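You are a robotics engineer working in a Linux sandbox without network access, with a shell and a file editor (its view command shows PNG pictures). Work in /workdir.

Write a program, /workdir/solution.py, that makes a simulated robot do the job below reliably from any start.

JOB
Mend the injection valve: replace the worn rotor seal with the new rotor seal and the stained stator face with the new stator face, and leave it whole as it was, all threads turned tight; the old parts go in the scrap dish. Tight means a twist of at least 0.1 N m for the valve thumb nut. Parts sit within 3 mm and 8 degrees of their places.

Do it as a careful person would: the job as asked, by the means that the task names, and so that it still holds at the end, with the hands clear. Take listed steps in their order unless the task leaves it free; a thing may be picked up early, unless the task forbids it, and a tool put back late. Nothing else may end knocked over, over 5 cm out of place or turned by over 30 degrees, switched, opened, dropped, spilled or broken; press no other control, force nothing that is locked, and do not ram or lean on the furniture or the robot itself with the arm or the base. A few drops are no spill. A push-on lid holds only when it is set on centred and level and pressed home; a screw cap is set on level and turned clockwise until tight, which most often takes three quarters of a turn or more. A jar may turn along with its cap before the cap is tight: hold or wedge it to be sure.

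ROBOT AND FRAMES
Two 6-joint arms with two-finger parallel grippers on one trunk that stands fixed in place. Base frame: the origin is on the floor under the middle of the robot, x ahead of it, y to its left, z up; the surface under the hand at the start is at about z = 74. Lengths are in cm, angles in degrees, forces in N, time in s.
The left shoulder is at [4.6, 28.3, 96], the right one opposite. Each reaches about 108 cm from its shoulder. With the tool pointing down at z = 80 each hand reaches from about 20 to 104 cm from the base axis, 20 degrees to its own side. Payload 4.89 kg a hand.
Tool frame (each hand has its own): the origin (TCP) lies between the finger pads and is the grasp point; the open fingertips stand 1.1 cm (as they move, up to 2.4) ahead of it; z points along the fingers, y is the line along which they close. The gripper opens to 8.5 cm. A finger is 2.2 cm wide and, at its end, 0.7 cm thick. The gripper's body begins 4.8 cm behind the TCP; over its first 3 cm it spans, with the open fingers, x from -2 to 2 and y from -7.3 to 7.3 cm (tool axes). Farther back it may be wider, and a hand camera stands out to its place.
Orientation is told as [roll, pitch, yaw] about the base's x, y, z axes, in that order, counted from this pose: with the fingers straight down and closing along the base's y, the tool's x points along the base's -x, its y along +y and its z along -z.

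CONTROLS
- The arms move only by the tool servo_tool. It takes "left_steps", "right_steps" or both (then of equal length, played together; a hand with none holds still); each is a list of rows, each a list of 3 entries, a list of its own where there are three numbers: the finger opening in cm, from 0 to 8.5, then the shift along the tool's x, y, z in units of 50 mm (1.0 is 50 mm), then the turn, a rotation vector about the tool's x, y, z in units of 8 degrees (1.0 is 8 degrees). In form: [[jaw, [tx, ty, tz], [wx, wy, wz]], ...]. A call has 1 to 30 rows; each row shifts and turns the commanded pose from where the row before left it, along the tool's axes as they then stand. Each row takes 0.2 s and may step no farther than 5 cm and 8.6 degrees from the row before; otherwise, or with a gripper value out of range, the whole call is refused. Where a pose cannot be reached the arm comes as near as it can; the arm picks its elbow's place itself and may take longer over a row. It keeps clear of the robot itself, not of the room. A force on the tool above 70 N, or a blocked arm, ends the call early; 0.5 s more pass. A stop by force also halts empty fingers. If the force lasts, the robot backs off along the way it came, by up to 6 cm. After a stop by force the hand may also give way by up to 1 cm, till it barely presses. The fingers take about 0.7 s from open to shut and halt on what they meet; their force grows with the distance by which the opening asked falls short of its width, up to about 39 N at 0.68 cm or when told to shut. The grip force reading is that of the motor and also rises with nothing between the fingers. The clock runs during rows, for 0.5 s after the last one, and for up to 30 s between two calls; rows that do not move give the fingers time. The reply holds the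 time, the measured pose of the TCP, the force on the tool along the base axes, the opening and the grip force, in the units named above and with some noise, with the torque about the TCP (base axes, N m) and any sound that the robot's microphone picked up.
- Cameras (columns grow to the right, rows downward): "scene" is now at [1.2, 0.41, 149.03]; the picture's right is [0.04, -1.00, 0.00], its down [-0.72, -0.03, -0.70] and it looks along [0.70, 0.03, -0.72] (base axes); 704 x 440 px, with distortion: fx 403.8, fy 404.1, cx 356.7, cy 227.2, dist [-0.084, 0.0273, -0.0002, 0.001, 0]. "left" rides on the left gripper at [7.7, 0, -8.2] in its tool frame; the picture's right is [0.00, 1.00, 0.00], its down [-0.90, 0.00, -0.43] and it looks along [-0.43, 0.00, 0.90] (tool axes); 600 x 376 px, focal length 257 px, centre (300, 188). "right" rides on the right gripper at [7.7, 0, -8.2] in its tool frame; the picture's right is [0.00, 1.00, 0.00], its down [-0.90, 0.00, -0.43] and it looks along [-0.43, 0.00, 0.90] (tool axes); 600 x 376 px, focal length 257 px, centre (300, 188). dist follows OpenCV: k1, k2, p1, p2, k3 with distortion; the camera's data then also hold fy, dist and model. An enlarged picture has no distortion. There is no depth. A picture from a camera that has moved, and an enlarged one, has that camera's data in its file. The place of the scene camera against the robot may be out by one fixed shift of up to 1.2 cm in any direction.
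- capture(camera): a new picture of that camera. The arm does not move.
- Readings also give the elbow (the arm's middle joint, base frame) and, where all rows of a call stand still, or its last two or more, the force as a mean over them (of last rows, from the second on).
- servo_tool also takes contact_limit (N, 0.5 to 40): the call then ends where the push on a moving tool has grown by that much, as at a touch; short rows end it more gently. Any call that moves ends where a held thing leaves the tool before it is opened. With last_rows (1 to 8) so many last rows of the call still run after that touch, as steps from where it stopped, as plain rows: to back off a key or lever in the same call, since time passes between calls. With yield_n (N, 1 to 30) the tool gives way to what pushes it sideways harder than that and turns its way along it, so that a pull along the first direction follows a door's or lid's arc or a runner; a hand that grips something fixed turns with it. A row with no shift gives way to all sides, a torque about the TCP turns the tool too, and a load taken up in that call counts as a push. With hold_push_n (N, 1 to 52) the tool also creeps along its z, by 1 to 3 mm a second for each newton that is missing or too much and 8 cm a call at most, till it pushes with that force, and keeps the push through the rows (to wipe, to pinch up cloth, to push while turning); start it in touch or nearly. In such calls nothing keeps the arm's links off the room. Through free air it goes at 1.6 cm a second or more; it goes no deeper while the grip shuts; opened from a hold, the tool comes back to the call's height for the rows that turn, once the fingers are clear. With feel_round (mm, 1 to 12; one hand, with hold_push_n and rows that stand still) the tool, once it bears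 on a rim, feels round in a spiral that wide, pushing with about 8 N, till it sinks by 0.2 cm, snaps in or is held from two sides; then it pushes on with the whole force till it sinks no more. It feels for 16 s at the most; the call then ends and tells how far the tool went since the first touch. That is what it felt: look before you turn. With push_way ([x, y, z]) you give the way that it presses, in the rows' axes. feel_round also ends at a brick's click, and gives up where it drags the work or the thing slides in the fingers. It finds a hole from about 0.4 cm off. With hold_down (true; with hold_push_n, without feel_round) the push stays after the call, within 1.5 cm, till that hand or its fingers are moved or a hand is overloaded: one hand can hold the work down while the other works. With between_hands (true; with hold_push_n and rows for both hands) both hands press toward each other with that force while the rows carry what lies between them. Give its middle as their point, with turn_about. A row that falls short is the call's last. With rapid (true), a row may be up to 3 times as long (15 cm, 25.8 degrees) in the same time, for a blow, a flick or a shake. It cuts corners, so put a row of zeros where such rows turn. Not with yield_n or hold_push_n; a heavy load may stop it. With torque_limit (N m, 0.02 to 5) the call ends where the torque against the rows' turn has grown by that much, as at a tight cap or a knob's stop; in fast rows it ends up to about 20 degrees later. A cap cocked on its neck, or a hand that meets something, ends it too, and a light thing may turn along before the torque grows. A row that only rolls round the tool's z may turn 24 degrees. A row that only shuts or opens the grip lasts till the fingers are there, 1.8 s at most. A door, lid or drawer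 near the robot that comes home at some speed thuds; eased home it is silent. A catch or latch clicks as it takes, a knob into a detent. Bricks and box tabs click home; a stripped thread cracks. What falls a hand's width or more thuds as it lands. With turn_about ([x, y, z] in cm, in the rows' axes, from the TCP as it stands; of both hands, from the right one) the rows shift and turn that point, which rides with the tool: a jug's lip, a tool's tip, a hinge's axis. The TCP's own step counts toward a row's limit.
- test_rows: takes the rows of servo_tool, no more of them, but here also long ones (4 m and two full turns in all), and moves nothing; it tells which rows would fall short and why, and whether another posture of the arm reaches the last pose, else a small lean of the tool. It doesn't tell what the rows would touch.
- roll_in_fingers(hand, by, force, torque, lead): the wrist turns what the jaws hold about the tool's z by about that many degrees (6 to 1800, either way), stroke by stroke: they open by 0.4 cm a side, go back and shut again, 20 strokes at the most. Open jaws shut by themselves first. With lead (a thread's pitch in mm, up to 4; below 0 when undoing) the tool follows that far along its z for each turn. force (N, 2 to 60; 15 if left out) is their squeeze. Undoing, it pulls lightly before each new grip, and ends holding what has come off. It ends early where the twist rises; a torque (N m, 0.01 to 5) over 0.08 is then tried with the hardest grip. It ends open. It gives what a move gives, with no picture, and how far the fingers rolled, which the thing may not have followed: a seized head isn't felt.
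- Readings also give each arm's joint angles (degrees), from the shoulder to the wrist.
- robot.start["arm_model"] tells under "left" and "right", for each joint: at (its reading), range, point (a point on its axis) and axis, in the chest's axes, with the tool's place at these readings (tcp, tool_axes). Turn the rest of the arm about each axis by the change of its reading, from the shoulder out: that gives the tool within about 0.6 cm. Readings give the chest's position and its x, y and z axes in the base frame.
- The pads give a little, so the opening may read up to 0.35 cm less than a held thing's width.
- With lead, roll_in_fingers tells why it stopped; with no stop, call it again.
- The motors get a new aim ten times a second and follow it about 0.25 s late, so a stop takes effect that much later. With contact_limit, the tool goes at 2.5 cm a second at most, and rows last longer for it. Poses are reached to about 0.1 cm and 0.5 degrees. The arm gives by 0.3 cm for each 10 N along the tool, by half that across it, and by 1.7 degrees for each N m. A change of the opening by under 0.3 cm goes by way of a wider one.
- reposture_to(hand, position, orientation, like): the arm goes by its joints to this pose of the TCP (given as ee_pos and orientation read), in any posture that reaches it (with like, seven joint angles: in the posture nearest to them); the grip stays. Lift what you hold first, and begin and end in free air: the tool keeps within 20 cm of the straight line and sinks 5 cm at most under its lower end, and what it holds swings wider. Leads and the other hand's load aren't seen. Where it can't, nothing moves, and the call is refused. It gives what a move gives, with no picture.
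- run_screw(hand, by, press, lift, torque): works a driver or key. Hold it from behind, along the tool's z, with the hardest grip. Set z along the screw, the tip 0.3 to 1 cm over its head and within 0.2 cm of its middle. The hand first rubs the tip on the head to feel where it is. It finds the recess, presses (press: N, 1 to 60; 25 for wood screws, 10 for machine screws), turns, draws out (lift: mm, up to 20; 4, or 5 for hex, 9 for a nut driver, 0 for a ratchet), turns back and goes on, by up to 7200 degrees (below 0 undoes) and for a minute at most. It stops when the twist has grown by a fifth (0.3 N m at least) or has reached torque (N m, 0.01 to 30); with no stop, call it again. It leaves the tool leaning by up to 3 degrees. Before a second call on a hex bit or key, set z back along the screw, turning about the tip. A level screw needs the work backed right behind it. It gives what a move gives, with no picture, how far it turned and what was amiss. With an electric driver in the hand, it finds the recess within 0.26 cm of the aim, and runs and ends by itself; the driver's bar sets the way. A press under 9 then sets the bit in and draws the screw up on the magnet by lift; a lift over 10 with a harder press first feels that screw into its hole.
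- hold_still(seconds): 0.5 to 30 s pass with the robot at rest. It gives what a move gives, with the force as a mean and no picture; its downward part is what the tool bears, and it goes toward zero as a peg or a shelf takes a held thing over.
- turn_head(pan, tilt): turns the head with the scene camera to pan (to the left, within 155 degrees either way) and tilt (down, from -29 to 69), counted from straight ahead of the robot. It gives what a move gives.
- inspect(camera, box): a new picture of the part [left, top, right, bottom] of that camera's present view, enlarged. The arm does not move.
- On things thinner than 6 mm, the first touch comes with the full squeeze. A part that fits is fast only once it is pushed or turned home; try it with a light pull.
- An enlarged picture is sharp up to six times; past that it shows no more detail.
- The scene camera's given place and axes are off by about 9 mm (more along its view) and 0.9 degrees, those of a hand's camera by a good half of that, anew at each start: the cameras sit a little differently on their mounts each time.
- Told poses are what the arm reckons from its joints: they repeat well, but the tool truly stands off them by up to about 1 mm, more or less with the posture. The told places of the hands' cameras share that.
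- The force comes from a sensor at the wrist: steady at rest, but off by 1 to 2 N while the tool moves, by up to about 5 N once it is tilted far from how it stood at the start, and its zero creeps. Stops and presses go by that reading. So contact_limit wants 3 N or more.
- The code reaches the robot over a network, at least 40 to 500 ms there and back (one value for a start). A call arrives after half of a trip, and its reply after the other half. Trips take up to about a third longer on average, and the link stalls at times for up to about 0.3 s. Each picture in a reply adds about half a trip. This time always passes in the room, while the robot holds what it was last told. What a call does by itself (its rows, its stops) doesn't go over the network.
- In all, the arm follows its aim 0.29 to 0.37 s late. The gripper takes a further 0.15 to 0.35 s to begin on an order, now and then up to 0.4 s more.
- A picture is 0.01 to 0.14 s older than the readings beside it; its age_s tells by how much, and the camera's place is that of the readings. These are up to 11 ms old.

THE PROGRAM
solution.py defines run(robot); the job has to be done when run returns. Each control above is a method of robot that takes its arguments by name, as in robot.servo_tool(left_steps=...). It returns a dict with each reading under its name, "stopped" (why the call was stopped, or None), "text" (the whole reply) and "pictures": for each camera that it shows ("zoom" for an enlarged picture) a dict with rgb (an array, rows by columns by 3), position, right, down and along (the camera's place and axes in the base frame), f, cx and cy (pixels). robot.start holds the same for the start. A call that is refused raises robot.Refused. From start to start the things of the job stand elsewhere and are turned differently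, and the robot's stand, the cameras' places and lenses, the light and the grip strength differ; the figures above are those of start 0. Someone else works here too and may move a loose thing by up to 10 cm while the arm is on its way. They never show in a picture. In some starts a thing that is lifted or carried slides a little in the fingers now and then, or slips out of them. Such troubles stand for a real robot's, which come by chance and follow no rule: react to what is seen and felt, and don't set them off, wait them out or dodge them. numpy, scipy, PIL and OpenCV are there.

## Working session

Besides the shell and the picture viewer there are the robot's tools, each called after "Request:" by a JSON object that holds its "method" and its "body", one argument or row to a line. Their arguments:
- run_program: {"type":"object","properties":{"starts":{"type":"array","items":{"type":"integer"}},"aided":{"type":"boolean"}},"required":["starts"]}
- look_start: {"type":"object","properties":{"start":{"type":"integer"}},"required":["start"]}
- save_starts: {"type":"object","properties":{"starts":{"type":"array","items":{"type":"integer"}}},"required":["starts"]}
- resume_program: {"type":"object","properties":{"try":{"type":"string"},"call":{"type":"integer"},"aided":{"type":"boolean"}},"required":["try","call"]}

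Start 0 reads:
time: 0.0
left_ee_pos: [50.62, 24.19, 108.94]
left_orientation: [0.0, 0.0, 0.0]
left_contact_force: [0.0, 0.0, 0.0]
left_moment: [0.0, 0.0, 0.0]
left_grip_width: 8.52
left_grip_force: 0.0
left_joint angles: [5.6, -3.7, 0.0, 101.4, 97.7, 90.0, 5.6]
left_elbow: [3.2, 41.6, 138.39]
right_ee_pos: [52.31, -20.09, 111.99]
right_orientation: [0.1, -0.1, 0.0]
right_contact_force: [0.0, 0.0, 0.0]
right_moment: [0.0, 0.0, 0.0]
right_grip_width: 8.52
right_grip_force: 0.0
right_joint angles: [10.1, 0.4, 0.0, 93.0, 93.5, 89.9, 10.1]
right_elbow: [6.21, -41.29, 138.51]
chest position: [-0.0, -0.0, 96.0]
chest axes: [[1.0, 0.0004, 0.0], [-0.0004, 1.0, 0.0], [0.0, 0.0, 1.0]]
head pan, tilt: [2.4, 45.7]
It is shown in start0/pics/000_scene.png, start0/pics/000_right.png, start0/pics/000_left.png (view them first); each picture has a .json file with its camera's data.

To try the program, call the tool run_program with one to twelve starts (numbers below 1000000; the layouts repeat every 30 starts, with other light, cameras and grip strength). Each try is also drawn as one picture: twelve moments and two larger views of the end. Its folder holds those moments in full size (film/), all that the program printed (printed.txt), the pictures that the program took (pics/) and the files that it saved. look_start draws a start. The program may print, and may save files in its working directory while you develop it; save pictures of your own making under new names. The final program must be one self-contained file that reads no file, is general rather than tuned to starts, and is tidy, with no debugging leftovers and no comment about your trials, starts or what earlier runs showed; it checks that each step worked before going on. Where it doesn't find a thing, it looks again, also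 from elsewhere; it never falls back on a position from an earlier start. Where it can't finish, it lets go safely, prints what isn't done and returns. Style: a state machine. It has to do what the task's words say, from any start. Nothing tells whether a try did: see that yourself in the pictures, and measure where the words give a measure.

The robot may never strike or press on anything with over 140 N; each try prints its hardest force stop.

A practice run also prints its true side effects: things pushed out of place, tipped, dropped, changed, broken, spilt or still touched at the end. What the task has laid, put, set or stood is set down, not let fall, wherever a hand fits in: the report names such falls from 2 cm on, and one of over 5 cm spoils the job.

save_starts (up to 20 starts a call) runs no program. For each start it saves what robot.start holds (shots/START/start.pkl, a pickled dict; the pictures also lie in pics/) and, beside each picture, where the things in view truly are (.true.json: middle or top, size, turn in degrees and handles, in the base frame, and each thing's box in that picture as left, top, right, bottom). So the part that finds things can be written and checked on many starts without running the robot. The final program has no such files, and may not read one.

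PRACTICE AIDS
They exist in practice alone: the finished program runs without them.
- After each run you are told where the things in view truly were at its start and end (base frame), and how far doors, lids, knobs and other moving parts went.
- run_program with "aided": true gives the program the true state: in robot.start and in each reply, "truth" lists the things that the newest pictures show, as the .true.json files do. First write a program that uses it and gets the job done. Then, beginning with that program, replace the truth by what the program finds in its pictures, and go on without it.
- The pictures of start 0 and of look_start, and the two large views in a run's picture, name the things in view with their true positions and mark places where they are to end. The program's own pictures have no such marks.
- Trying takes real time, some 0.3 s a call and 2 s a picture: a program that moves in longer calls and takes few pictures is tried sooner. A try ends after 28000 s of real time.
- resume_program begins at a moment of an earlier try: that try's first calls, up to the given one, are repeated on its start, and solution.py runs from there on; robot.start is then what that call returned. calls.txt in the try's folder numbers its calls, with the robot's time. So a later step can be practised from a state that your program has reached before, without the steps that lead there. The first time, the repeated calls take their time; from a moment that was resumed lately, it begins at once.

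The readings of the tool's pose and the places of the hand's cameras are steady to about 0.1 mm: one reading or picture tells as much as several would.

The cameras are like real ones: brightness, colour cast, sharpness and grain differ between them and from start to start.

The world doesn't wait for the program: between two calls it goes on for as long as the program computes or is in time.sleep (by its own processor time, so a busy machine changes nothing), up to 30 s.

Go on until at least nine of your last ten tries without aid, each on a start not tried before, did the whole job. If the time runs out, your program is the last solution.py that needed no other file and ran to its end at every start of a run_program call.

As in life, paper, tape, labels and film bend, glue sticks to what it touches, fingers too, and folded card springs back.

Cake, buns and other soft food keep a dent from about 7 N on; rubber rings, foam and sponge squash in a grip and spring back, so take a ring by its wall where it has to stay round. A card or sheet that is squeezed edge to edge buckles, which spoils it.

```bash
cd /workdir; ls -laR . | head -50; cat start0/pics/*.json; nproc; free -g; python3 -V
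```

```text
.:
total 16
drwxr-xr-x  4 agent agent 4096 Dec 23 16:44 .
drwxr-xr-x 22 root  root  4096 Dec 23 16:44 ..
drwxr-xr-x  2 agent agent 4096 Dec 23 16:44 pics
drwxr-xr-x  3 agent agent 4096 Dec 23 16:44 start0

./pics:
total 8
drwxr-xr-x 2 agent agent 4096 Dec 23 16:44 .
drwxr-xr-x 4 agent agent 4096 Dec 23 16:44 ..

./start0:
total 12
drwxr-xr-x 3 agent agent 4096 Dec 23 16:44 .
drwxr-xr-x 4 agent agent 4096 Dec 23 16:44 ..
drwxr-xr-x 2 agent agent 4096 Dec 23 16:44 pics

./start0/pics:
total 996
drwxr-xr-x 2 agent agent   4096 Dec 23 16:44 .
drwxr-xr-x 3 agent agent   4096 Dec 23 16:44 ..
-rw-r--r-- 1 agent agent    195 Jan  1  1970 000_left.json
-rw-r--r-- 1 agent agent 319015 Jan  1  1970 000_left.png
-rw-r--r-- 1 agent agent    196 Jan  1  1970 000_right.json
-rw-r--r-- 1 agent agent 276949 Jan  1  1970 000_right.png
-rw-r--r-- 1 agent agent    269 Jan  1  1970 000_scene.json
-rw-r--r-- 1 agent agent 400319 Jan  1  1970 000_scene.png
{"position": [42.92, 24.23, 117.04], "right": [0.0013, 1.0, -0.0014], "down": [0.9022, -0.0006, 0.4313], "along": [0.4313, -0.0019, -0.9022], "f": 257.1, "cx": 300.0, "cy": 188.0, "age_s": 0.028}{"position": [44.51, -20.07, 120.13], "right": [0.0011, 1.0, -0.0004], "down": [0.9019, -0.0009, 0.4319], "along": [0.4319, -0.0008, -0.9019], "f": 257.1, "cx": 300.0, "cy": 188.0, "age_s": 0.051}{"position": [1.2, 0.41, 149.03], "right": [0.0423, -0.9991, 0.0], "down": [-0.7153, -0.0303, -0.6982], "along": [0.6975, 0.0295, -0.7159], "f": 403.8, "cx": 356.7, "cy": 227.2, "fy": 404.1, "dist": [-0.084, 0.0273, -0.0002, 0.001, 0], "model": "radial", "age_s": 0.04}2
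               total        used        free      shared  buff/cache   available
Mem:               3           0           3           0           0           3
Swap:              0           0           0
Python 3.13.15
```

View /workdir/start0/pics/000_scene.png

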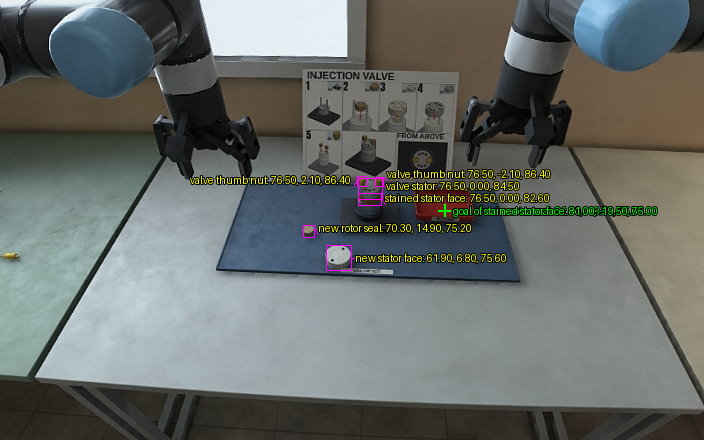

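View /workdir/start0/pics/000_right.png

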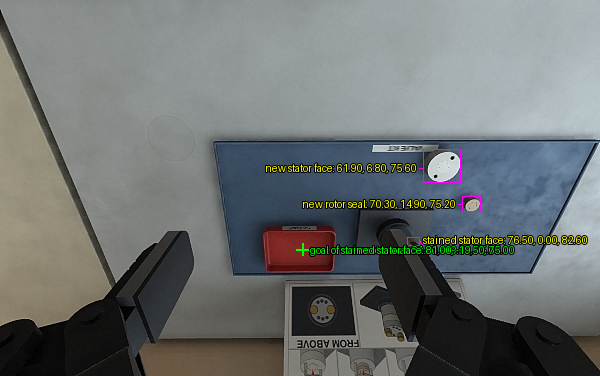

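View /workdir/start0/pics/000_left.png

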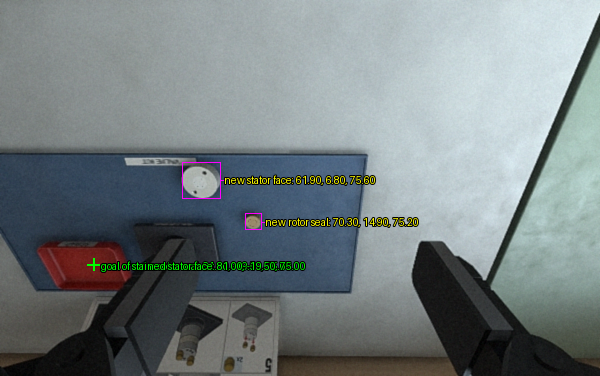

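Request:
{"method": "save_starts", "body": {
  "starts": [0,1,2,3,4,5,6,7,8,9,10,11,12,13,14]
}}

```text
shots/0: start.pkl, pics/000_scene.true.json, pics/000_right.true.json, pics/000_left.true.json
shots/1: start.pkl, pics/000_scene.true.json, pics/000_right.true.json, pics/000_left.true.json
shots/2: start.pkl, pics/000_scene.true.json, pics/000_right.true.json, pics/000_left.true.json
shots/3: start.pkl, pics/000_scene.true.json, pics/000_right.true.json, pics/000_left.true.json
shots/4: start.pkl, pics/000_scene.true.json, pics/000_right.true.json, pics/000_left.true.json
shots/5: start.pkl, pics/000_scene.true.json, pics/000_right.true.json, pics/000_left.true.json
shots/6: start.pkl, pics/000_scene.true.json, pics/000_right.true.json, pics/000_left.true.json
shots/7: start.pkl, pics/000_scene.true.json, pics/000_right.true.json, pics/000_left.true.json
shots/8: start.pkl, pics/000_scene.true.json, pics/000_right.true.json, pics/000_left.true.json
shots/9: start.pkl, pics/000_scene.true.json, pics/000_right.true.json, pics/000_left.true.json
shots/10: start.pkl, pics/000_scene.true.json, pics/000_right.true.json, pics/000_left.true.json
shots/11: start.pkl, pics/000_scene.true.json, pics/000_right.true.json, pics/000_left.true.json
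shots/12: start.pkl, pics/000_scene.true.json, pics/000_right.true.json, pics/000_left.true.json
shots/13: start.pkl, pics/000_scene.true.json, pics/000_right.true.json, pics/000_left.true.json
shots/14: start.pkl, pics/000_scene.true.json, pics/000_right.true.json, pics/000_left.true.json
```

```bash
cd /workdir; cat > solution.py <<'EOF'
import numpy as np, pickle
def run(robot):
    s = robot.start
    print({k:v for k,v in s.items() if k not in ('pictures',)})
    for box in ([295,60,470,180],[300,78,385,132],[378,78,463,132],[300,125,385,178],[378,125,463,178],[325,165,415,230],[290,215,370,275]):
        r = robot.inspect(camera='scene', box=box)
        print(r.keys(), r['text'], {k:(v if k!='rgb' else v.shape) for k,v in r['pictures']['zoom'].items()})
EOF
```

```text
(no output)
```

Request:
{"method": "run_program", "body": {
  "starts": [0],
  "aided": true
}}

```text
start 0: the program ran to its end; ended at 2 s after 7 calls; force stops 0; side effects: none; picture: runs/002_start0/film.png
truly, at the start (base frame, cm): new rotor seal middle [70.3, 14.9, 75.2], turned -44.0 degrees; new stator face middle [61.9, 6.8, 75.6], turned 148.0 degrees; valve stator middle [76.5, 0.0, 84.5], turned -90.0 degrees; valve thumb nut middle [76.5, 2.1, 86.4], turned -90.0 degrees; valve thumb nut middle [76.5, -2.1, 86.4], turned -90.0 degrees; stained stator face middle [76.5, 0.0, 82.6], turned -90.0 degrees; scrap dish top [81.0, -19.5, 75.0], turned -90.0 degrees
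truly, at the end (base frame, cm): new rotor seal middle [70.3, 14.9, 75.2], turned -44.0 degrees; new stator face middle [61.9, 6.8, 75.6], turned 148.0 degrees; valve stator middle [76.5, 0.0, 84.5], turned -90.0 degrees; valve thumb nut middle [76.5, 2.1, 86.4], turned -90.0 degrees; valve thumb nut middle [76.5, -2.1, 86.4], turned -90.0 degrees; stained stator face middle [76.5, 0.0, 82.6], turned -90.0 degrees; scrap dish top [81.0, -19.5, 75.0], turned -90.0 degrees
: 1449.3, 'cx': 257.4, 'cy': 611.2, 'age_s': 0.047, 'rgb': (442, 704, 3)}
dict_keys(['stopped', 'text', '7.97 times; it has an f, cx and cy of its own', 'truth', 'pictures']) 7.97 times; it has an f, cx and cy of its own {'position': array([  1.2 ,   0.4 , 149.03]), 'right': array([ 0.0419, -0.9991,  0.    ]), 'down': array([-0.7153, -0.03  , -0.6982]), 'along': array([ 0.6976,  0.0293, -0.7159]), 'f': 3218.0, 'cx': 467.3, 'cy': 1203.3, 'age_s': 0.045, 'rgb': (442, 704, 3)}
dict_keys(['stopped', 'text', '7.91 times; it has an f, cx and cy of its own', 'truth', 'pictures']) 7.91 times; it has an f, cx and cy of its own {'position': array([  1.2 ,   0.41, 149.03]), 'right': array([ 0.0419, -0.9991,  0.    ]), 'down': array([-0.7153, -0.03  , -0.6982]), 'along': array([ 0.6976,  0.0293, -0.7159]), 'f': 3192.6, 'cx': -159.0, 'cy': 1197.3, 'age_s': 0.043, 'rgb': (442, 704, 3)}
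dict_keys(['stopped', 'text', '8.22 times; it has an f, cx and cy of its own', 'truth', 'pictures']) 8.22 times; it has an f, cx and cy of its own {'position': array([  1.2 ,   0.41, 149.03]), 'right': array([ 0.0419, -0.9991,  0.    ]), 'down': array([-0.7153, -0.03  , -0.6982]), 'along': array([ 0.6976,  0.0293, -0.7159]), 'f': 3321.1, 'cx': 470.2, 'cy': 846.1, 'age_s': 0.04, 'rgb': (442, 704, 3)}
dict_keys(['stopped', 'text', '8.18 times; it has an f, cx and cy of its own', 'truth', 'pictures']) 8.18 times; it has an f, cx and cy of its own {'position': array([  1.2 ,   0.41, 149.03]), 'right': array([ 0.0419, -0.9991,  0.    ]), 'down': array([-0.7153, -0.03  , -0.6982]), 'along': array([ 0.6976,  0.0293, -0.7159]), 'f': 3302.5, 'cx': -174.4, 'cy': 844.0, 'age_s': 0.038, 'rgb': (442, 704, 3)}
dict_keys(['stopped', 'text', '6.77 times; it has an f, cx and cy of its own', 'truth', 'pictures']) 6.77 times; it has an f, cx and cy of its own {'position': array([  1.2 ,   0.41, 149.03]), 'right': array([ 0.0419, -0.9991,  0.    ]), 'down': array([-0.7153, -0.03  , -0.6982]), 'along': array([ 0.6976,  0.0293, -0.7159]), 'f': 2733.4, 'cx': 261.4, 'cy': 422.3, 'age_s': 0.036, 'rgb': (442, 704, 3)}
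dict_keys(['stopped', 'text', '7.34 times; it has an f, cx and cy of its own', 'truth', 'pictures']) 7.34 times; it has an f, cx and cy of its own {'position': array([  1.2 ,   0.41, 149.03]), 'right': array([ 0.0419, -0.9991,  0.    ]), 'down': array([-0.7153, -0.03  , -0.6982]), 'along': array([ 0.6976,  0.0293, -0.7159]), 'f': 2962.5, 'cx': 549.0, 'cy': 89.5, 'age_s': 0.034, 'rgb': (442, 704, 3)}
```

```bash
cd /workdir; ls -R runs | head -60; head -c 6000 runs/002_start0/printed.txt; cat runs/002_start0/calls.txt; for i in 0 1 2; do cat shots/$i/pics/000_scene.true.json; echo; done
```

```text
runs:
002_start0

runs/002_start0:
calls.txt
film
film.png
pics
printed.txt
solution.py

runs/002_start0/film:
00_0s.png
01_0s.png
02_0s.png
03_0s.png
04_0s.png
05_0s.png
06_2s.png
07_2s.png
08_2s.png
09_2s.png
10_2s.png
11_2s.png

runs/002_start0/pics:
000_left.json
000_left.png
000_right.json
000_right.png
000_scene.json
000_scene.png
001_zoom.json
001_zoom.png
002_zoom.json
002_zoom.png
003_zoom.json
003_zoom.png
004_zoom.json
004_zoom.png
005_zoom.json
005_zoom.png
006_zoom.json
006_zoom.png
007_zoom.json
007_zoom.png
{'stopped': None, 'text': 'time: 0.0\nleft_ee_pos: [50.62, 24.19, 108.94]\nleft_orientation: [0.0, 0.0, 0.0]\nleft_contact_force: [0.0, 0.0, 0.0]\nleft_moment: [0.0, 0.0, 0.0]\nleft_grip_width: 8.52\nleft_grip_force: 0.0\nleft_joint angles: [5.6, -3.7, 0.0, 101.4, 97.7, 90.0, 5.6]\nleft_elbow: [3.2, 41.6, 138.39]\nright_ee_pos: [52.31, -20.09, 111.99]\nright_orientation: [0.1, -0.1, 0.0]\nright_contact_force: [0.0, 0.0, 0.0]\nright_moment: [0.0, 0.0, 0.0]\nright_grip_width: 8.52\nright_grip_force: 0.0\nright_joint angles: [10.1, 0.4, 0.0, 93.0, 93.5, 89.9, 10.1]\nright_elbow: [6.21, -41.29, 138.51]\nchest position: [-0.0, -0.0, 96.0]\nchest axes: [[1.0, 0.0004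, 0.0], [-0.0004, 1.0, 0.0], [0.0, 0.0, 1.0]]\nhead pan, tilt: [2.4, 45.7]', 'time': 0.0, 'left_ee_pos': [50.62, 24.19, 108.94], 'left_orientation': [0.0, 0.0, 0.0], 'left_contact_force': [0.0, 0.0, 0.0], 'left_moment': [0.0, 0.0, 0.0], 'left_grip_width': 8.52, 'left_grip_force': 0.0, 'left_joint angles': [5.6, -3.7, 0.0, 101.4, 97.7, 90.0, 5.6], 'left_elbow': [3.2, 41.6, 138.39], 'right_ee_pos': [52.31, -20.09, 111.99], 'right_orientation': [0.1, -0.1, 0.0], 'right_contact_force': [0.0, 0.0, 0.0], 'right_moment': [0.0, 0.0, 0.0], 'right_grip_width': 8.52, 'right_grip_force': 0.0, 'right_joint angles': [10.1, 0.4, 0.0, 93.0, 93.5, 89.9, 10.1], 'right_elbow': [6.21, -41.29, 138.51], 'chest position': [-0.0, -0.0, 96.0], 'chest axes': [[1.0, 0.0004, 0.0], [-0.0004, 1.0, 0.0], [0.0, 0.0, 1.0]], 'head pan, tilt': [2.4, 45.7], 'truth': [{'name': 'new rotor seal', 'centre': [70.3, 14.9, 75.2], 'size': [2.8, 2.8, 1.3], 'yaw': -44.0, 'tilt': 0, 'foot_top_z': [74.6, 75.9]}, {'name': 'new stator face', 'centre': [61.9, 6.8, 75.6], 'size': [5.8, 5.8, 2.0], 'yaw': 148.0, 'tilt': 0, 'foot_top_z': [74.6, 76.6]}, {'name': 'valve stator', 'centre': [76.5, 0.0, 84.5], 'size': [5.8, 5.8, 1.9], 'yaw': -90.0, 'tilt': 0, 'foot_top_z': [83.6, 85.5]}, {'name': 'valve thumb nut', 'centre': [76.5, 2.1, 86.4], 'size': [2.0, 2.0, 1.9], 'yaw': -90.0, 'tilt': 0, 'foot_top_z': [85.5, 87.4]}, {'name': 'valve thumb nut', 'centre': [76.5, -2.1, 86.4], 'size': [2.0, 2.0, 1.9], 'yaw': -90.0, 'tilt': 0, 'foot_top_z': [85.5, 87.4]}, {'name': 'stained stator face', 'centre': [76.5, 0.0, 82.6], 'size': [5.8, 5.8, 2.0], 'yaw': -90.0, 'tilt': 0, 'foot_top_z': [81.6, 83.6]}, {'name': 'scrap dish', 'top': [81.0, -19.5, 75.0], 'size': [14.4, 10.4], 'yaw': -90.0}], 'arm_model': {'left': {'at': [5.62, -3.65, 0.0, 101.36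, 97.73, 90.01, 5.61], 'range': [[-170.0, 170.0], [-95.0, 112.0], [0.0, 0.0], [2.0, 164.0], [-66.0, 273.0], [-170.0, 170.0], [-175.0, 175.0]], 'point': [[6.0, 42.0, 0.0], [4.65, 28.27, 0.0], [4.65, 28.27, 0.0], [3.24, 41.57, 42.41], [41.9, 37.77, 37.15], [40.65, 25.13, 37.15], [50.61, 24.15, 27.16]], 'axis': [[0.0, 0.0, -1.0], [0.0978, 0.9952, 0.0], [0.0, 0.0, 0.0], [0.0978, 0.9952, 0.0], [-0.0978, -0.9952, 0.0], [0.9952, -0.0978, 0.0003], [-0.0003, -0.0001, 1.0]], 'slides': [False, False, False, False, False, False, False], 'tcp': [50.62, 24.15, 12.95], 'tool_axes': [[-1.0, 0.0, -0.0003], [0.0, 1.0, 0.0001], [0.0003, 0.0001, -1.0]]}, 'right': {'at': [10.11, 0.36, 0.0, 93.04, 93.47, 89.95, 10.09], 'range': [[-170.0, 170.0], [-95.0, 112.0], [0.0, 0.0], [2.0, 164.0], [-66.0, 273.0], [-170.0, 170.0], [-175.0, 175.0]], 'point': [[6.0, -42.0, 0.0], [3.58, -28.41, 0.0], [3.58, -28.41, 0.0], [6.14, -41.26, 42.5], [44.66, -34.39, 40.17], [42.43, -21.89, 40.17], [52.29, -20.12, 30.18]], 'axis': [[0.0, 0.0, 1.0], [-0.1756, 0.9845, 0.0], [0.0, 0.0, 0.0], [-0.1756, 0.9845, 0.0], [0.1756, -0.9845, 0.0], [-0.9845, -0.1756, -0.0011], [0.0009, 0.0011, -1.0]], 'slides': [False, False, False, False, False, False, False], 'tcp': [52.3, -20.11, 15.98], 'tool_axes': [[-1.0, -0.0004, -0.0009], [-0.0004, 1.0, 0.0011], [0.0009, 0.0011, -1.0]]}}}
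dict_keys(['stopped', 'text', '3.59 times; it has an f, cx and cy of its own', 'truth', 'pictures']) 3.59 times; it has an f, cx and cy of its own {'position': array([  1.2 ,   0.4 , 149.03]), 'right': array([ 0.0419, -0.9991,  0.    ]), 'down': array([-0.7153, -0.03  , -0.6982]), 'along': array([ 0.6975,  0.0293, -0.7159]), 'f': 1449.3, 'cx': 257.4, 'cy': 611.2, 'age_s': 0.047, 'rgb': (442, 704, 3)}
dict_keys(['stopped', 'text', '7.97 times; it has an f, cx and cy of its own', 'truth', 'pictures']) 7.97 times; it has an f, cx and cy of its own {'position': array([  1.2 ,   0.4 , 149.03]), 'right': array([ 0.0419, -0.9991,  0.    ]), 'down': array([-0.7153, -0.03  , -0.6982]), 'along': array([ 0.6976,  0.0293, -0.7159]), 'f': 3218.0, 'cx': 467.3, 'cy': 1203.3, 'age_s': 0.045, 'rgb': (442, 704, 3)}
dict_keys(['stopped', 'text', '7.91 times; it has an f, cx and cy of its own', 'truth', 'pictures']) 7.91 times; it has an f, cx and cy of its own {'position': array([  1.2 ,   0.41, 149.03]), 'right': array([ 0.0419, -0.9991,  0.    ]), 'down': array([-0.7153, -0.03  , -0.6982]), 'along': array([ 0.6976,  0.0293, -0.7159]), 'f': 3192.6, 'cx': -159.0, 'cy': 1197.3, 'age_s': 0.043, 'rgb': (442, 704, 3)}
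dict_keys(['stopped', 'text', '8.22 times; it has an f, cx and cy of its own', 'truth', 'pictures']) 8.22 times; it has an f, cx and cy of its own {'position': array([  1.2 ,   0.41, 149.03]), 'right': array([ 0.0419, -0.9991,  0.    ]), 'down': array([-0.7153, -0.03  , -0.6982]), 'along': array([ 0.6976,  0.0293, -0.7159]), 'f': 3321.1, 'cx': 470.2, 'cy': 846.1, 'age_s': 0.04, 'rgb': (442, 704, 3)}
dict_keys(['stopped', 'text', '8.18 times; it has an f, cx and cy of its own', 'truth', 'pictures']) 8.18 times; it has an f, cx and cy of its own {'position': array([  1.2 ,   0.41, 149.03]), 'right': array([ 0.0419, -0.9991,  0.    ]), 'down': array([-0.7153, -0.03  , -0.6982]), 'along': array([ 0.6976,  0.0293, -0.7159]), 'f': 3302.5, 'cx': -174.4, 'cy': 844.0, 'age_s': 0.038, 'rgb': (442, 704, 3)}
dict_keys(['stopped', 'text', '6.77 times; it has an f, cx and cy of its own', 'truth', 'pictures']) 6.77 times; it has an f, cx and cy of its own {'position': 1 0.1 s inspect
2 0.5 s inspect
3 0.8 s inspect
4 1.1 s inspect
5 1.5 s inspect
6 1.8 s inspect
7 2.1 s inspect
{"time_s": 0.0, "things": [{"name": "new rotor seal", "centre": [70.3, 14.9, 75.2], "size": [2.8, 2.8, 1.3], "yaw": -44.0, "tilt": 0, "foot_top_z": [74.6, 75.9], "box": [303, 225, 314, 237]}, {"name": "new stator face", "centre": [61.9, 6.8, 75.6], "size": [5.8, 5.8, 2.0], "yaw": 148.0, "tilt": 0, "foot_top_z": [74.6, 76.6], "box": [326, 245, 351, 270]}, {"name": "valve stator", "centre": [76.5, 0.0, 84.5], "size": [5.8, 5.8, 1.9], "yaw": -90.0, "tilt": 0, "foot_top_z": [83.6, 85.5], "box": [358, 178, 382, 199]}, {"name": "valve thumb nut", "centre": [76.5, 2.1, 86.4], "size": [2.0, 2.0, 1.9], "yaw": -90.0, "tilt": 0, "foot_top_z": [85.5, 87.4], "box": [357, 176, 366, 186]}, {"name": "valve thumb nut", "centre":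 [76.5, -2.1, 86.4], "size": [2.0, 2.0, 1.9], "yaw": -90.0, "tilt": 0, "foot_top_z": [85.5, 87.4], "box": [374, 177, 383, 186]}, {"name": "stained stator face", "centre": [76.5, 0.0, 82.6], "size": [5.8, 5.8, 2.0], "yaw": -90.0, "tilt": 0, "foot_top_z": [81.6, 83.6], "box": [358, 193, 381, 205]}, {"name": "scrap dish", "top": [81.0, -19.5, 75.0], "size": [14.4, 10.4], "yaw": -90.0}]}
{"time_s": 0.0, "things": [{"name": "new rotor seal", "centre": [73.0, 19.1, 75.2], "size": [2.8, 2.8, 1.3], "yaw": -35.0, "tilt": 0, "foot_top_z": [74.6, 75.9], "box": [328, 220, 339, 231]}, {"name": "new stator face", "centre": [64.0, 28.5, 75.6], "size": [5.8, 5.8, 2.0], "yaw": -43.0, "tilt": 0, "foot_top_z": [74.6, 76.6], "box": [278, 233, 302, 255]}, {"name": "valve stator", "centre": [71.5, 5.0, 84.5], "size": [5.8, 5.8, 1.9], "yaw": -90.0, "tilt": 0, "foot_top_z": [83.6, 85.5], "box": [375, 198, 399, 220]}, {"name": "valve thumb nut", "centre": [71.5, 7.1, 86.4], "size": [2.0, 2.0, 1.9], "yaw": -90.0, "tilt": 0, "foot_top_z": [85.5, 87.4], "box": [375, 196, 383, 207]}, {"name": "valve thumb nut", "centre": [71.5, 2.9, 86.4], "size": [2.0, 2.0, 1.9], "yaw": -90.0, "tilt": 0, "foot_top_z": [85.5, 87.4], "box": [392, 198, 401, 209]}, {"name": "stained stator face", "centre": [71.5, 5.0, 82.6], "size": [5.8, 5.8, 2.0], "yaw": -90.0, "tilt": 0, "foot_top_z": [81.6, 83.6], "box": [375, 213, 399, 225]}, {"name": "scrap dish", "top": [76.0, -14.5, 75.0], "size": [14.4, 10.4], "yaw": -90.0}, {"name": "valve body", "centre": [71.5, 5.0, 80.7], "size": [15.0, 11.0, 12.3], "yaw": -90.0, "tilt": 0, "foot_top_z": [74.6, 86.9], "box": [354, 216, 416, 255]}, {"name": "scrap dish", "centre": [76.0, -14.5, 75.8], "size": [15.0, 11.0, 2.4], "yaw": -90.0, "tilt": 0, "foot_top_z": [74.6, 77.0], "box": [432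, 210, 492, 250]}, {"name": "valve kit tray", "centre": [68.5, 5.0, 74.5], "size": [70.0, 32.0, 1.0], "yaw": -90.0, "tilt": 0, "foot_top_z": [74.0, 75.0], "box": [232, 191, 533, 317]}]}
{"time_s": 0.0, "things": [{"name": "new rotor seal", "centre": [52.3, 28.0, 75.2], "size": [2.8, 2.8, 1.3], "yaw": -103.0, "tilt": 0, "foot_top_z": [74.6, 75.9], "box": [275, 251, 287, 262]}, {"name": "new stator face", "centre": [63.1, 17.9, 75.6], "size": [5.8, 5.8, 2.0], "yaw": -102.0, "tilt": 0, "foot_top_z": [74.6, 76.6], "box": [316, 218, 338, 239]}, {"name": "valve stator", "centre": [66.5, 5.0, 84.5], "size": [5.8, 5.8, 1.9], "yaw": -90.0, "tilt": 0, "foot_top_z": [83.6, 85.5], "box": [366, 190, 389, 210]}, {"name": "valve thumb nut", "centre": [66.5, 7.1, 86.4], "size": [2.0, 2.0, 1.9], "yaw": -90.0, "tilt": 0, "foot_top_z": [85.5, 87.4], "box": [365, 188, 374, 198]}, {"name": "valve thumb nut", "centre": [66.5, 2.9, 86.4], "size": [2.0, 2.0, 1.9], "yaw": -90.0, "tilt": 0, "foot_top_z": [85.5, 87.4], "box": [381, 190, 389, 200]}, {"name": "stained stator face", "centre": [66.5, 5.0, 82.6], "size": [5.8, 5.8, 2.0], "yaw": -90.0, "tilt": 0, "foot_top_z": [81.6, 83.6], "box": [366, 204, 388, 217]}, {"name": "scrap dish", "top": [71.0, -14.5, 75.0], "size": [14.4, 10.4], "yaw": -90.0}, {"name": "scrap dish", "centre": [71.0, -14.5, 75.8], "size": [15.0, 11.0, 2.4], "yaw": -90.0, "tilt": 0, "foot_top_z": [74.6, 77.0], "box": [419, 200, 477, 237]}, {"name": "valve body", "centre": [66.5, 5.0, 80.7], "size": [15.0, 11.0, 12.3], "yaw": -90.0, "tilt": 0, "foot_top_z": [74.6, 86.9], "box": [346, 206, 404, 243]}]}
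```

View /workdir/runs/002_start0/pics/001_zoom.png

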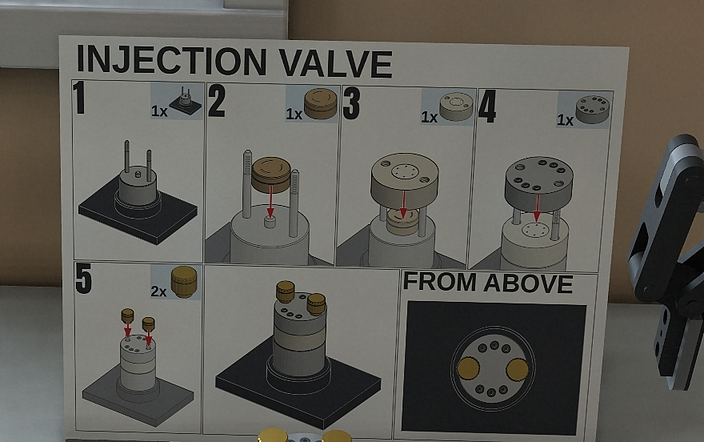

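```bash
cd /workdir; cat > mont.py <<'EOF'
import sys
from PIL import Image, ImageDraw
out=sys.argv[1]; cols=int(sys.argv[2]); sc=float(sys.argv[3]); fs=sys.argv[4:]
ims=[Image.open(f).convert('RGB') for f in fs]
ims=[i.resize((int(i.width*sc),int(i.height*sc)),Image.LANCZOS) for i in ims]
w=max(i.width for i in ims); h=max(i.height for i in ims)
M=Image.new('RGB',(w*cols,h*((len(ims)+cols-1)//cols)))
for k,i in enumerate(ims):
    ImageDraw.Draw(i).text((3,3),'/'.join(fs[k].split('/')[-3:]),fill=(255,0,255))
    M.paste(i,(k%cols*w,k//cols*h))
M.save(out)
EOF
python3 mont.py /tmp/m.png 2 1 runs/002_start0/pics/00[2-7]_zoom.png
```

```text
(no output)
```

View /tmp/m.png

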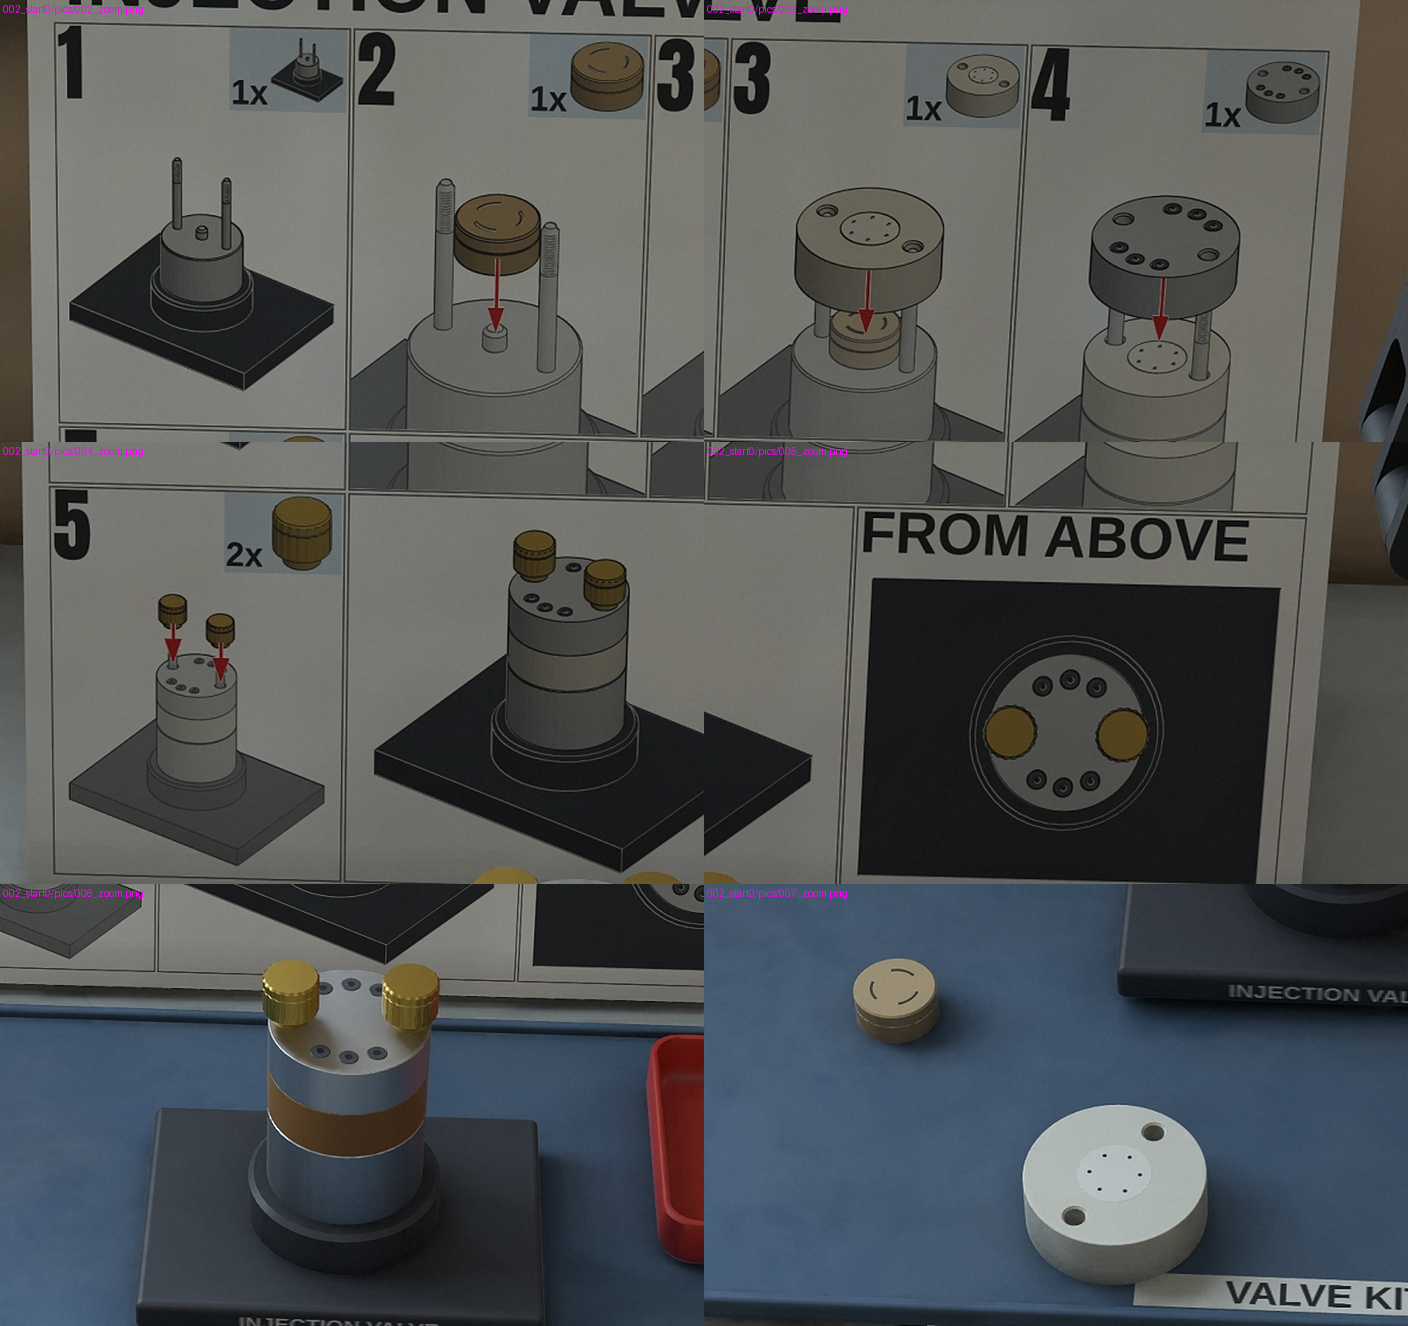

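```bash
cd /workdir; python3 - <<'EOF'
import json,pickle
for i in range(15):
    s=pickle.load(open(f'shots/{i}/start.pkl','rb'))
    th={}
    for c in ('scene','left','right'):
        for t in json.load(open(f'shots/{i}/pics/000_{c}.true.json'))['things']:
            th[t['name']+('T' if 'top' in t else '')]=t
    print(i, s['left_ee_pos'], s['right_ee_pos'], s['head pan, tilt'], s['chest position'], s['chest axes'][0])
    print('    ', '; '.join(f"{k}:{t.get('centre',t.get('top'))},{t.get('yaw')}" for k,t in th.items() if k not in ('valve thumb nut','stained stator face','scrap dish')))
EOF
python3 mont.py /tmp/m.png 3 0.8 shots/{1,2,3,4,5,6,7,8,9,10,11,12}/pics/000_scene.png
```

```text
0 [50.62, 24.19, 108.94] [52.31, -20.09, 111.99] [2.4, 45.7] [-0.0, -0.0, 96.0] [1.0, 0.0004, 0.0]
     new rotor seal:[70.3, 14.9, 75.2],-44.0; new stator face:[61.9, 6.8, 75.6],148.0; valve stator:[76.5, 0.0, 84.5],-90.0; scrap dishT:[81.0, -19.5, 75.0],-90.0
1 [61.64, 40.36, 104.97] [54.89, -11.29, 113.6] [8.8, 45.7] [0.01, 0.02, 96.02] [1.0, 0.0, 0.0]
     new rotor seal:[73.0, 19.1, 75.2],-35.0; new stator face:[64.0, 28.5, 75.6],-43.0; valve stator:[71.5, 5.0, 84.5],-90.0; scrap dishT:[76.0, -14.5, 75.0],-90.0; valve body:[71.5, 5.0, 80.7],-90.0; valve kit tray:[68.5, 5.0, 74.5],-90.0
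2 [46.24, 31.68, 111.8] [52.98, -18.29, 111.67] [8.1, 48.1] [0.02, 0.03, 96.01] [1.0, 0.0, 0.0]
     new rotor seal:[52.3, 28.0, 75.2],-103.0; new stator face:[63.1, 17.9, 75.6],-102.0; valve stator:[66.5, 5.0, 84.5],-90.0; scrap dishT:[71.0, -14.5, 75.0],-90.0; valve body:[66.5, 5.0, 80.7],-90.0
3 [54.22, 14.02, 109.9] [56.39, -30.1, 106.62] [-6.2, 49.5] [-0.0, 0.0, 96.01] [1.0, 0.0, 0.0]
     new rotor seal:[50.2, -2.3, 75.2],-66.0; new stator face:[59.9, 15.5, 75.6],151.0; valve stator:[66.5, -10.0, 84.5],-90.0; scrap dishT:[71.0, -29.5, 75.0],-90.0; valve body:[66.5, -10.0, 80.7],-90.0; valve kit tray:[63.5, -10.0, 74.5],-90.0
4 [65.79, 43.34, 104.52] [53.67, -16.11, 112.47] [8.6, 42.3] [-0.0, 0.0, 96.01] [1.0, 0.0, 0.0]
     new rotor seal:[73.4, 26.9, 75.2],45.0; new stator face:[72.1, 34.3, 75.6],-163.0; valve stator:[81.5, 5.0, 84.5],-90.0; scrap dishT:[86.0, -14.5, 75.0],-90.0
5 [68.74, 33.49, 102.92] [59.75, -16.2, 109.99] [1.2, 47.5] [0.0, 0.01, 96.02] [1.0, 0.0, 0.0]
     new rotor seal:[55.9, 13.3, 75.2],80.0; new stator face:[71.8, 23.5, 75.6],138.0; valve stator:[71.5, 10.0, 84.5],-90.0; scrap dishT:[76.0, -9.5, 75.0],-90.0; valve body:[71.5, 10.0, 80.7],-90.0; valve kit tray:[68.5, 10.0, 74.5],-90.0; injection valve leaflet:[96.4, 11.1, 87.3],-92.0
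6 [48.96, 27.33, 111.1] [59.41, -13.5, 107.34] [1.4, 47.5] [0.0, 0.0, 96.0] [1.0, 0.0, 0.0]
     new rotor seal:[70.4, 25.5, 75.2],71.0; new stator face:[63.2, 31.6, 75.6],-138.0; valve stator:[71.5, 5.0, 84.5],-90.0; scrap dishT:[76.0, -14.5, 75.0],-90.0; valve body:[71.5, 5.0, 80.7],-90.0; valve kit tray:[68.5, 5.0, 74.5],-90.0
7 [59.91, 16.32, 103.59] [52.83, -37.1, 104.65] [-12.3, 45.4] [0.02, 0.01, 96.0] [1.0, 0.0, 0.0]
     new rotor seal:[61.2, -10.9, 75.2],-173.0; new stator face:[72.0, 5.4, 75.6],-12.0; valve stator:[71.5, -10.0, 84.5],-90.0; scrap dishT:[76.0, -29.5, 75.0],-90.0; valve body:[71.5, -10.0, 80.7],-90.0; valve kit tray:[68.5, -10.0, 74.5],-90.0
8 [53.76, 15.81, 111.58] [63.63, -36.17, 103.69] [-5.1, 48.7] [0.02, 0.01, 95.99] [1.0, 0.0004, 0.0]
     new rotor seal:[75.8, -5.5, 75.2],4.0; new stator face:[57.9, 19.7, 75.6],57.0; valve stator:[66.5, -5.0, 84.5],-90.0; scrap dishT:[71.0, -24.5, 75.0],-90.0; valve body:[66.5, -5.0, 80.7],-90.0; valve kit tray:[63.5, -5.0, 74.5],-90.0
9 [58.32, 12.77, 102.77] [70.06, -35.49, 102.87] [-10.0, 50.8] [-0.01, 0.0, 96.0] [1.0, 0.0004, 0.0]
     new rotor seal:[51.1, 16.1, 75.2],-152.0; new stator face:[61.1, 12.0, 75.6],66.0; valve stator:[66.5, -10.0, 84.5],-90.0; scrap dishT:[71.0, -29.5, 75.0],-90.0; valve body:[66.5, -10.0, 80.7],-90.0; valve kit tray:[63.5, -10.0, 74.5],-90.0; injection valve leaflet:[91.5, -12.2, 87.3],-91.0
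10 [56.12, 32.66, 111.48] [54.53, -13.04, 105.79] [5.7, 43.3] [0.02, -0.0, 96.0] [1.0, 0.0, 0.0]
     new rotor seal:[64.4, 17.4, 75.2],-11.0; new stator face:[79.9, 25.5, 75.6],103.0; valve stator:[81.5, 5.0, 84.5],-90.0; scrap dishT:[86.0, -14.5, 75.0],-90.0; valve body:[81.5, 5.0, 80.7],-90.0; valve kit tray:[78.5, 5.0, 74.5],-90.0
11 [62.62, 27.35, 113.63] [55.26, -30.56, 111.65] [-1.6, 48.8] [-0.0, -0.0, 96.0] [1.0, 0.0004, 0.0]
     new rotor seal:[66.7, 13.1, 75.2],5.0; new stator face:[53.8, -0.5, 75.6],121.0; valve stator:[66.5, 0.0, 84.5],-90.0; scrap dishT:[71.0, -19.5, 75.0],-90.0
12 [60.32, 25.95, 113.74] [55.38, -27.1, 107.14] [-1.2, 50.3] [0.0, -0.0, 96.0] [1.0, 0.0, 0.0]
     new rotor seal:[75.3, -2.2, 75.2],-115.0; new stator face:[53.2, 2.4, 75.6],-104.0; valve stator:[66.5, -5.0, 84.5],-90.0; scrap dishT:[71.0, -24.5, 75.0],-90.0; valve body:[66.5, -5.0, 80.7],-90.0; valve kit tray:[63.5, -5.0, 74.5],-90.0
13 [67.19, 38.09, 107.25] [61.45, -23.91, 104.74] [5.9, 45.2] [0.01, -0.01, 95.99] [1.0, 0.0, 0.0]
     new rotor seal:[66.3, 28.7, 75.2],132.0; new stator face:[63.2, 19.2, 75.6],-9.0; valve stator:[71.5, 5.0, 84.5],-90.0; scrap dishT:[76.0, -14.5, 75.0],-90.0; valve body:[71.5, 5.0, 80.7],-90.0; valve kit tray:[68.5, 5.0, 74.5],-90.0; injection valve leaflet:[96.9, 16.8, 87.3],-89.0
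14 [68.28, 28.34, 102.77] [51.46, -22.27, 109.56] [-3.8, 45.1] [0.0, 0.01, 96.0] [1.0, 0.0, 0.0]
     new rotor seal:[75.2, 13.5, 75.2],123.0; new stator face:[64.5, 15.1, 75.6],62.0; valve stator:[76.5, -10.0, 84.5],-90.0; scrap dishT:[81.0, -29.5, 75.0],-90.0; valve body:[76.5, -10.0, 80.7],-90.0; valve kit tray:[73.5, -10.0, 74.5],-90.0
```

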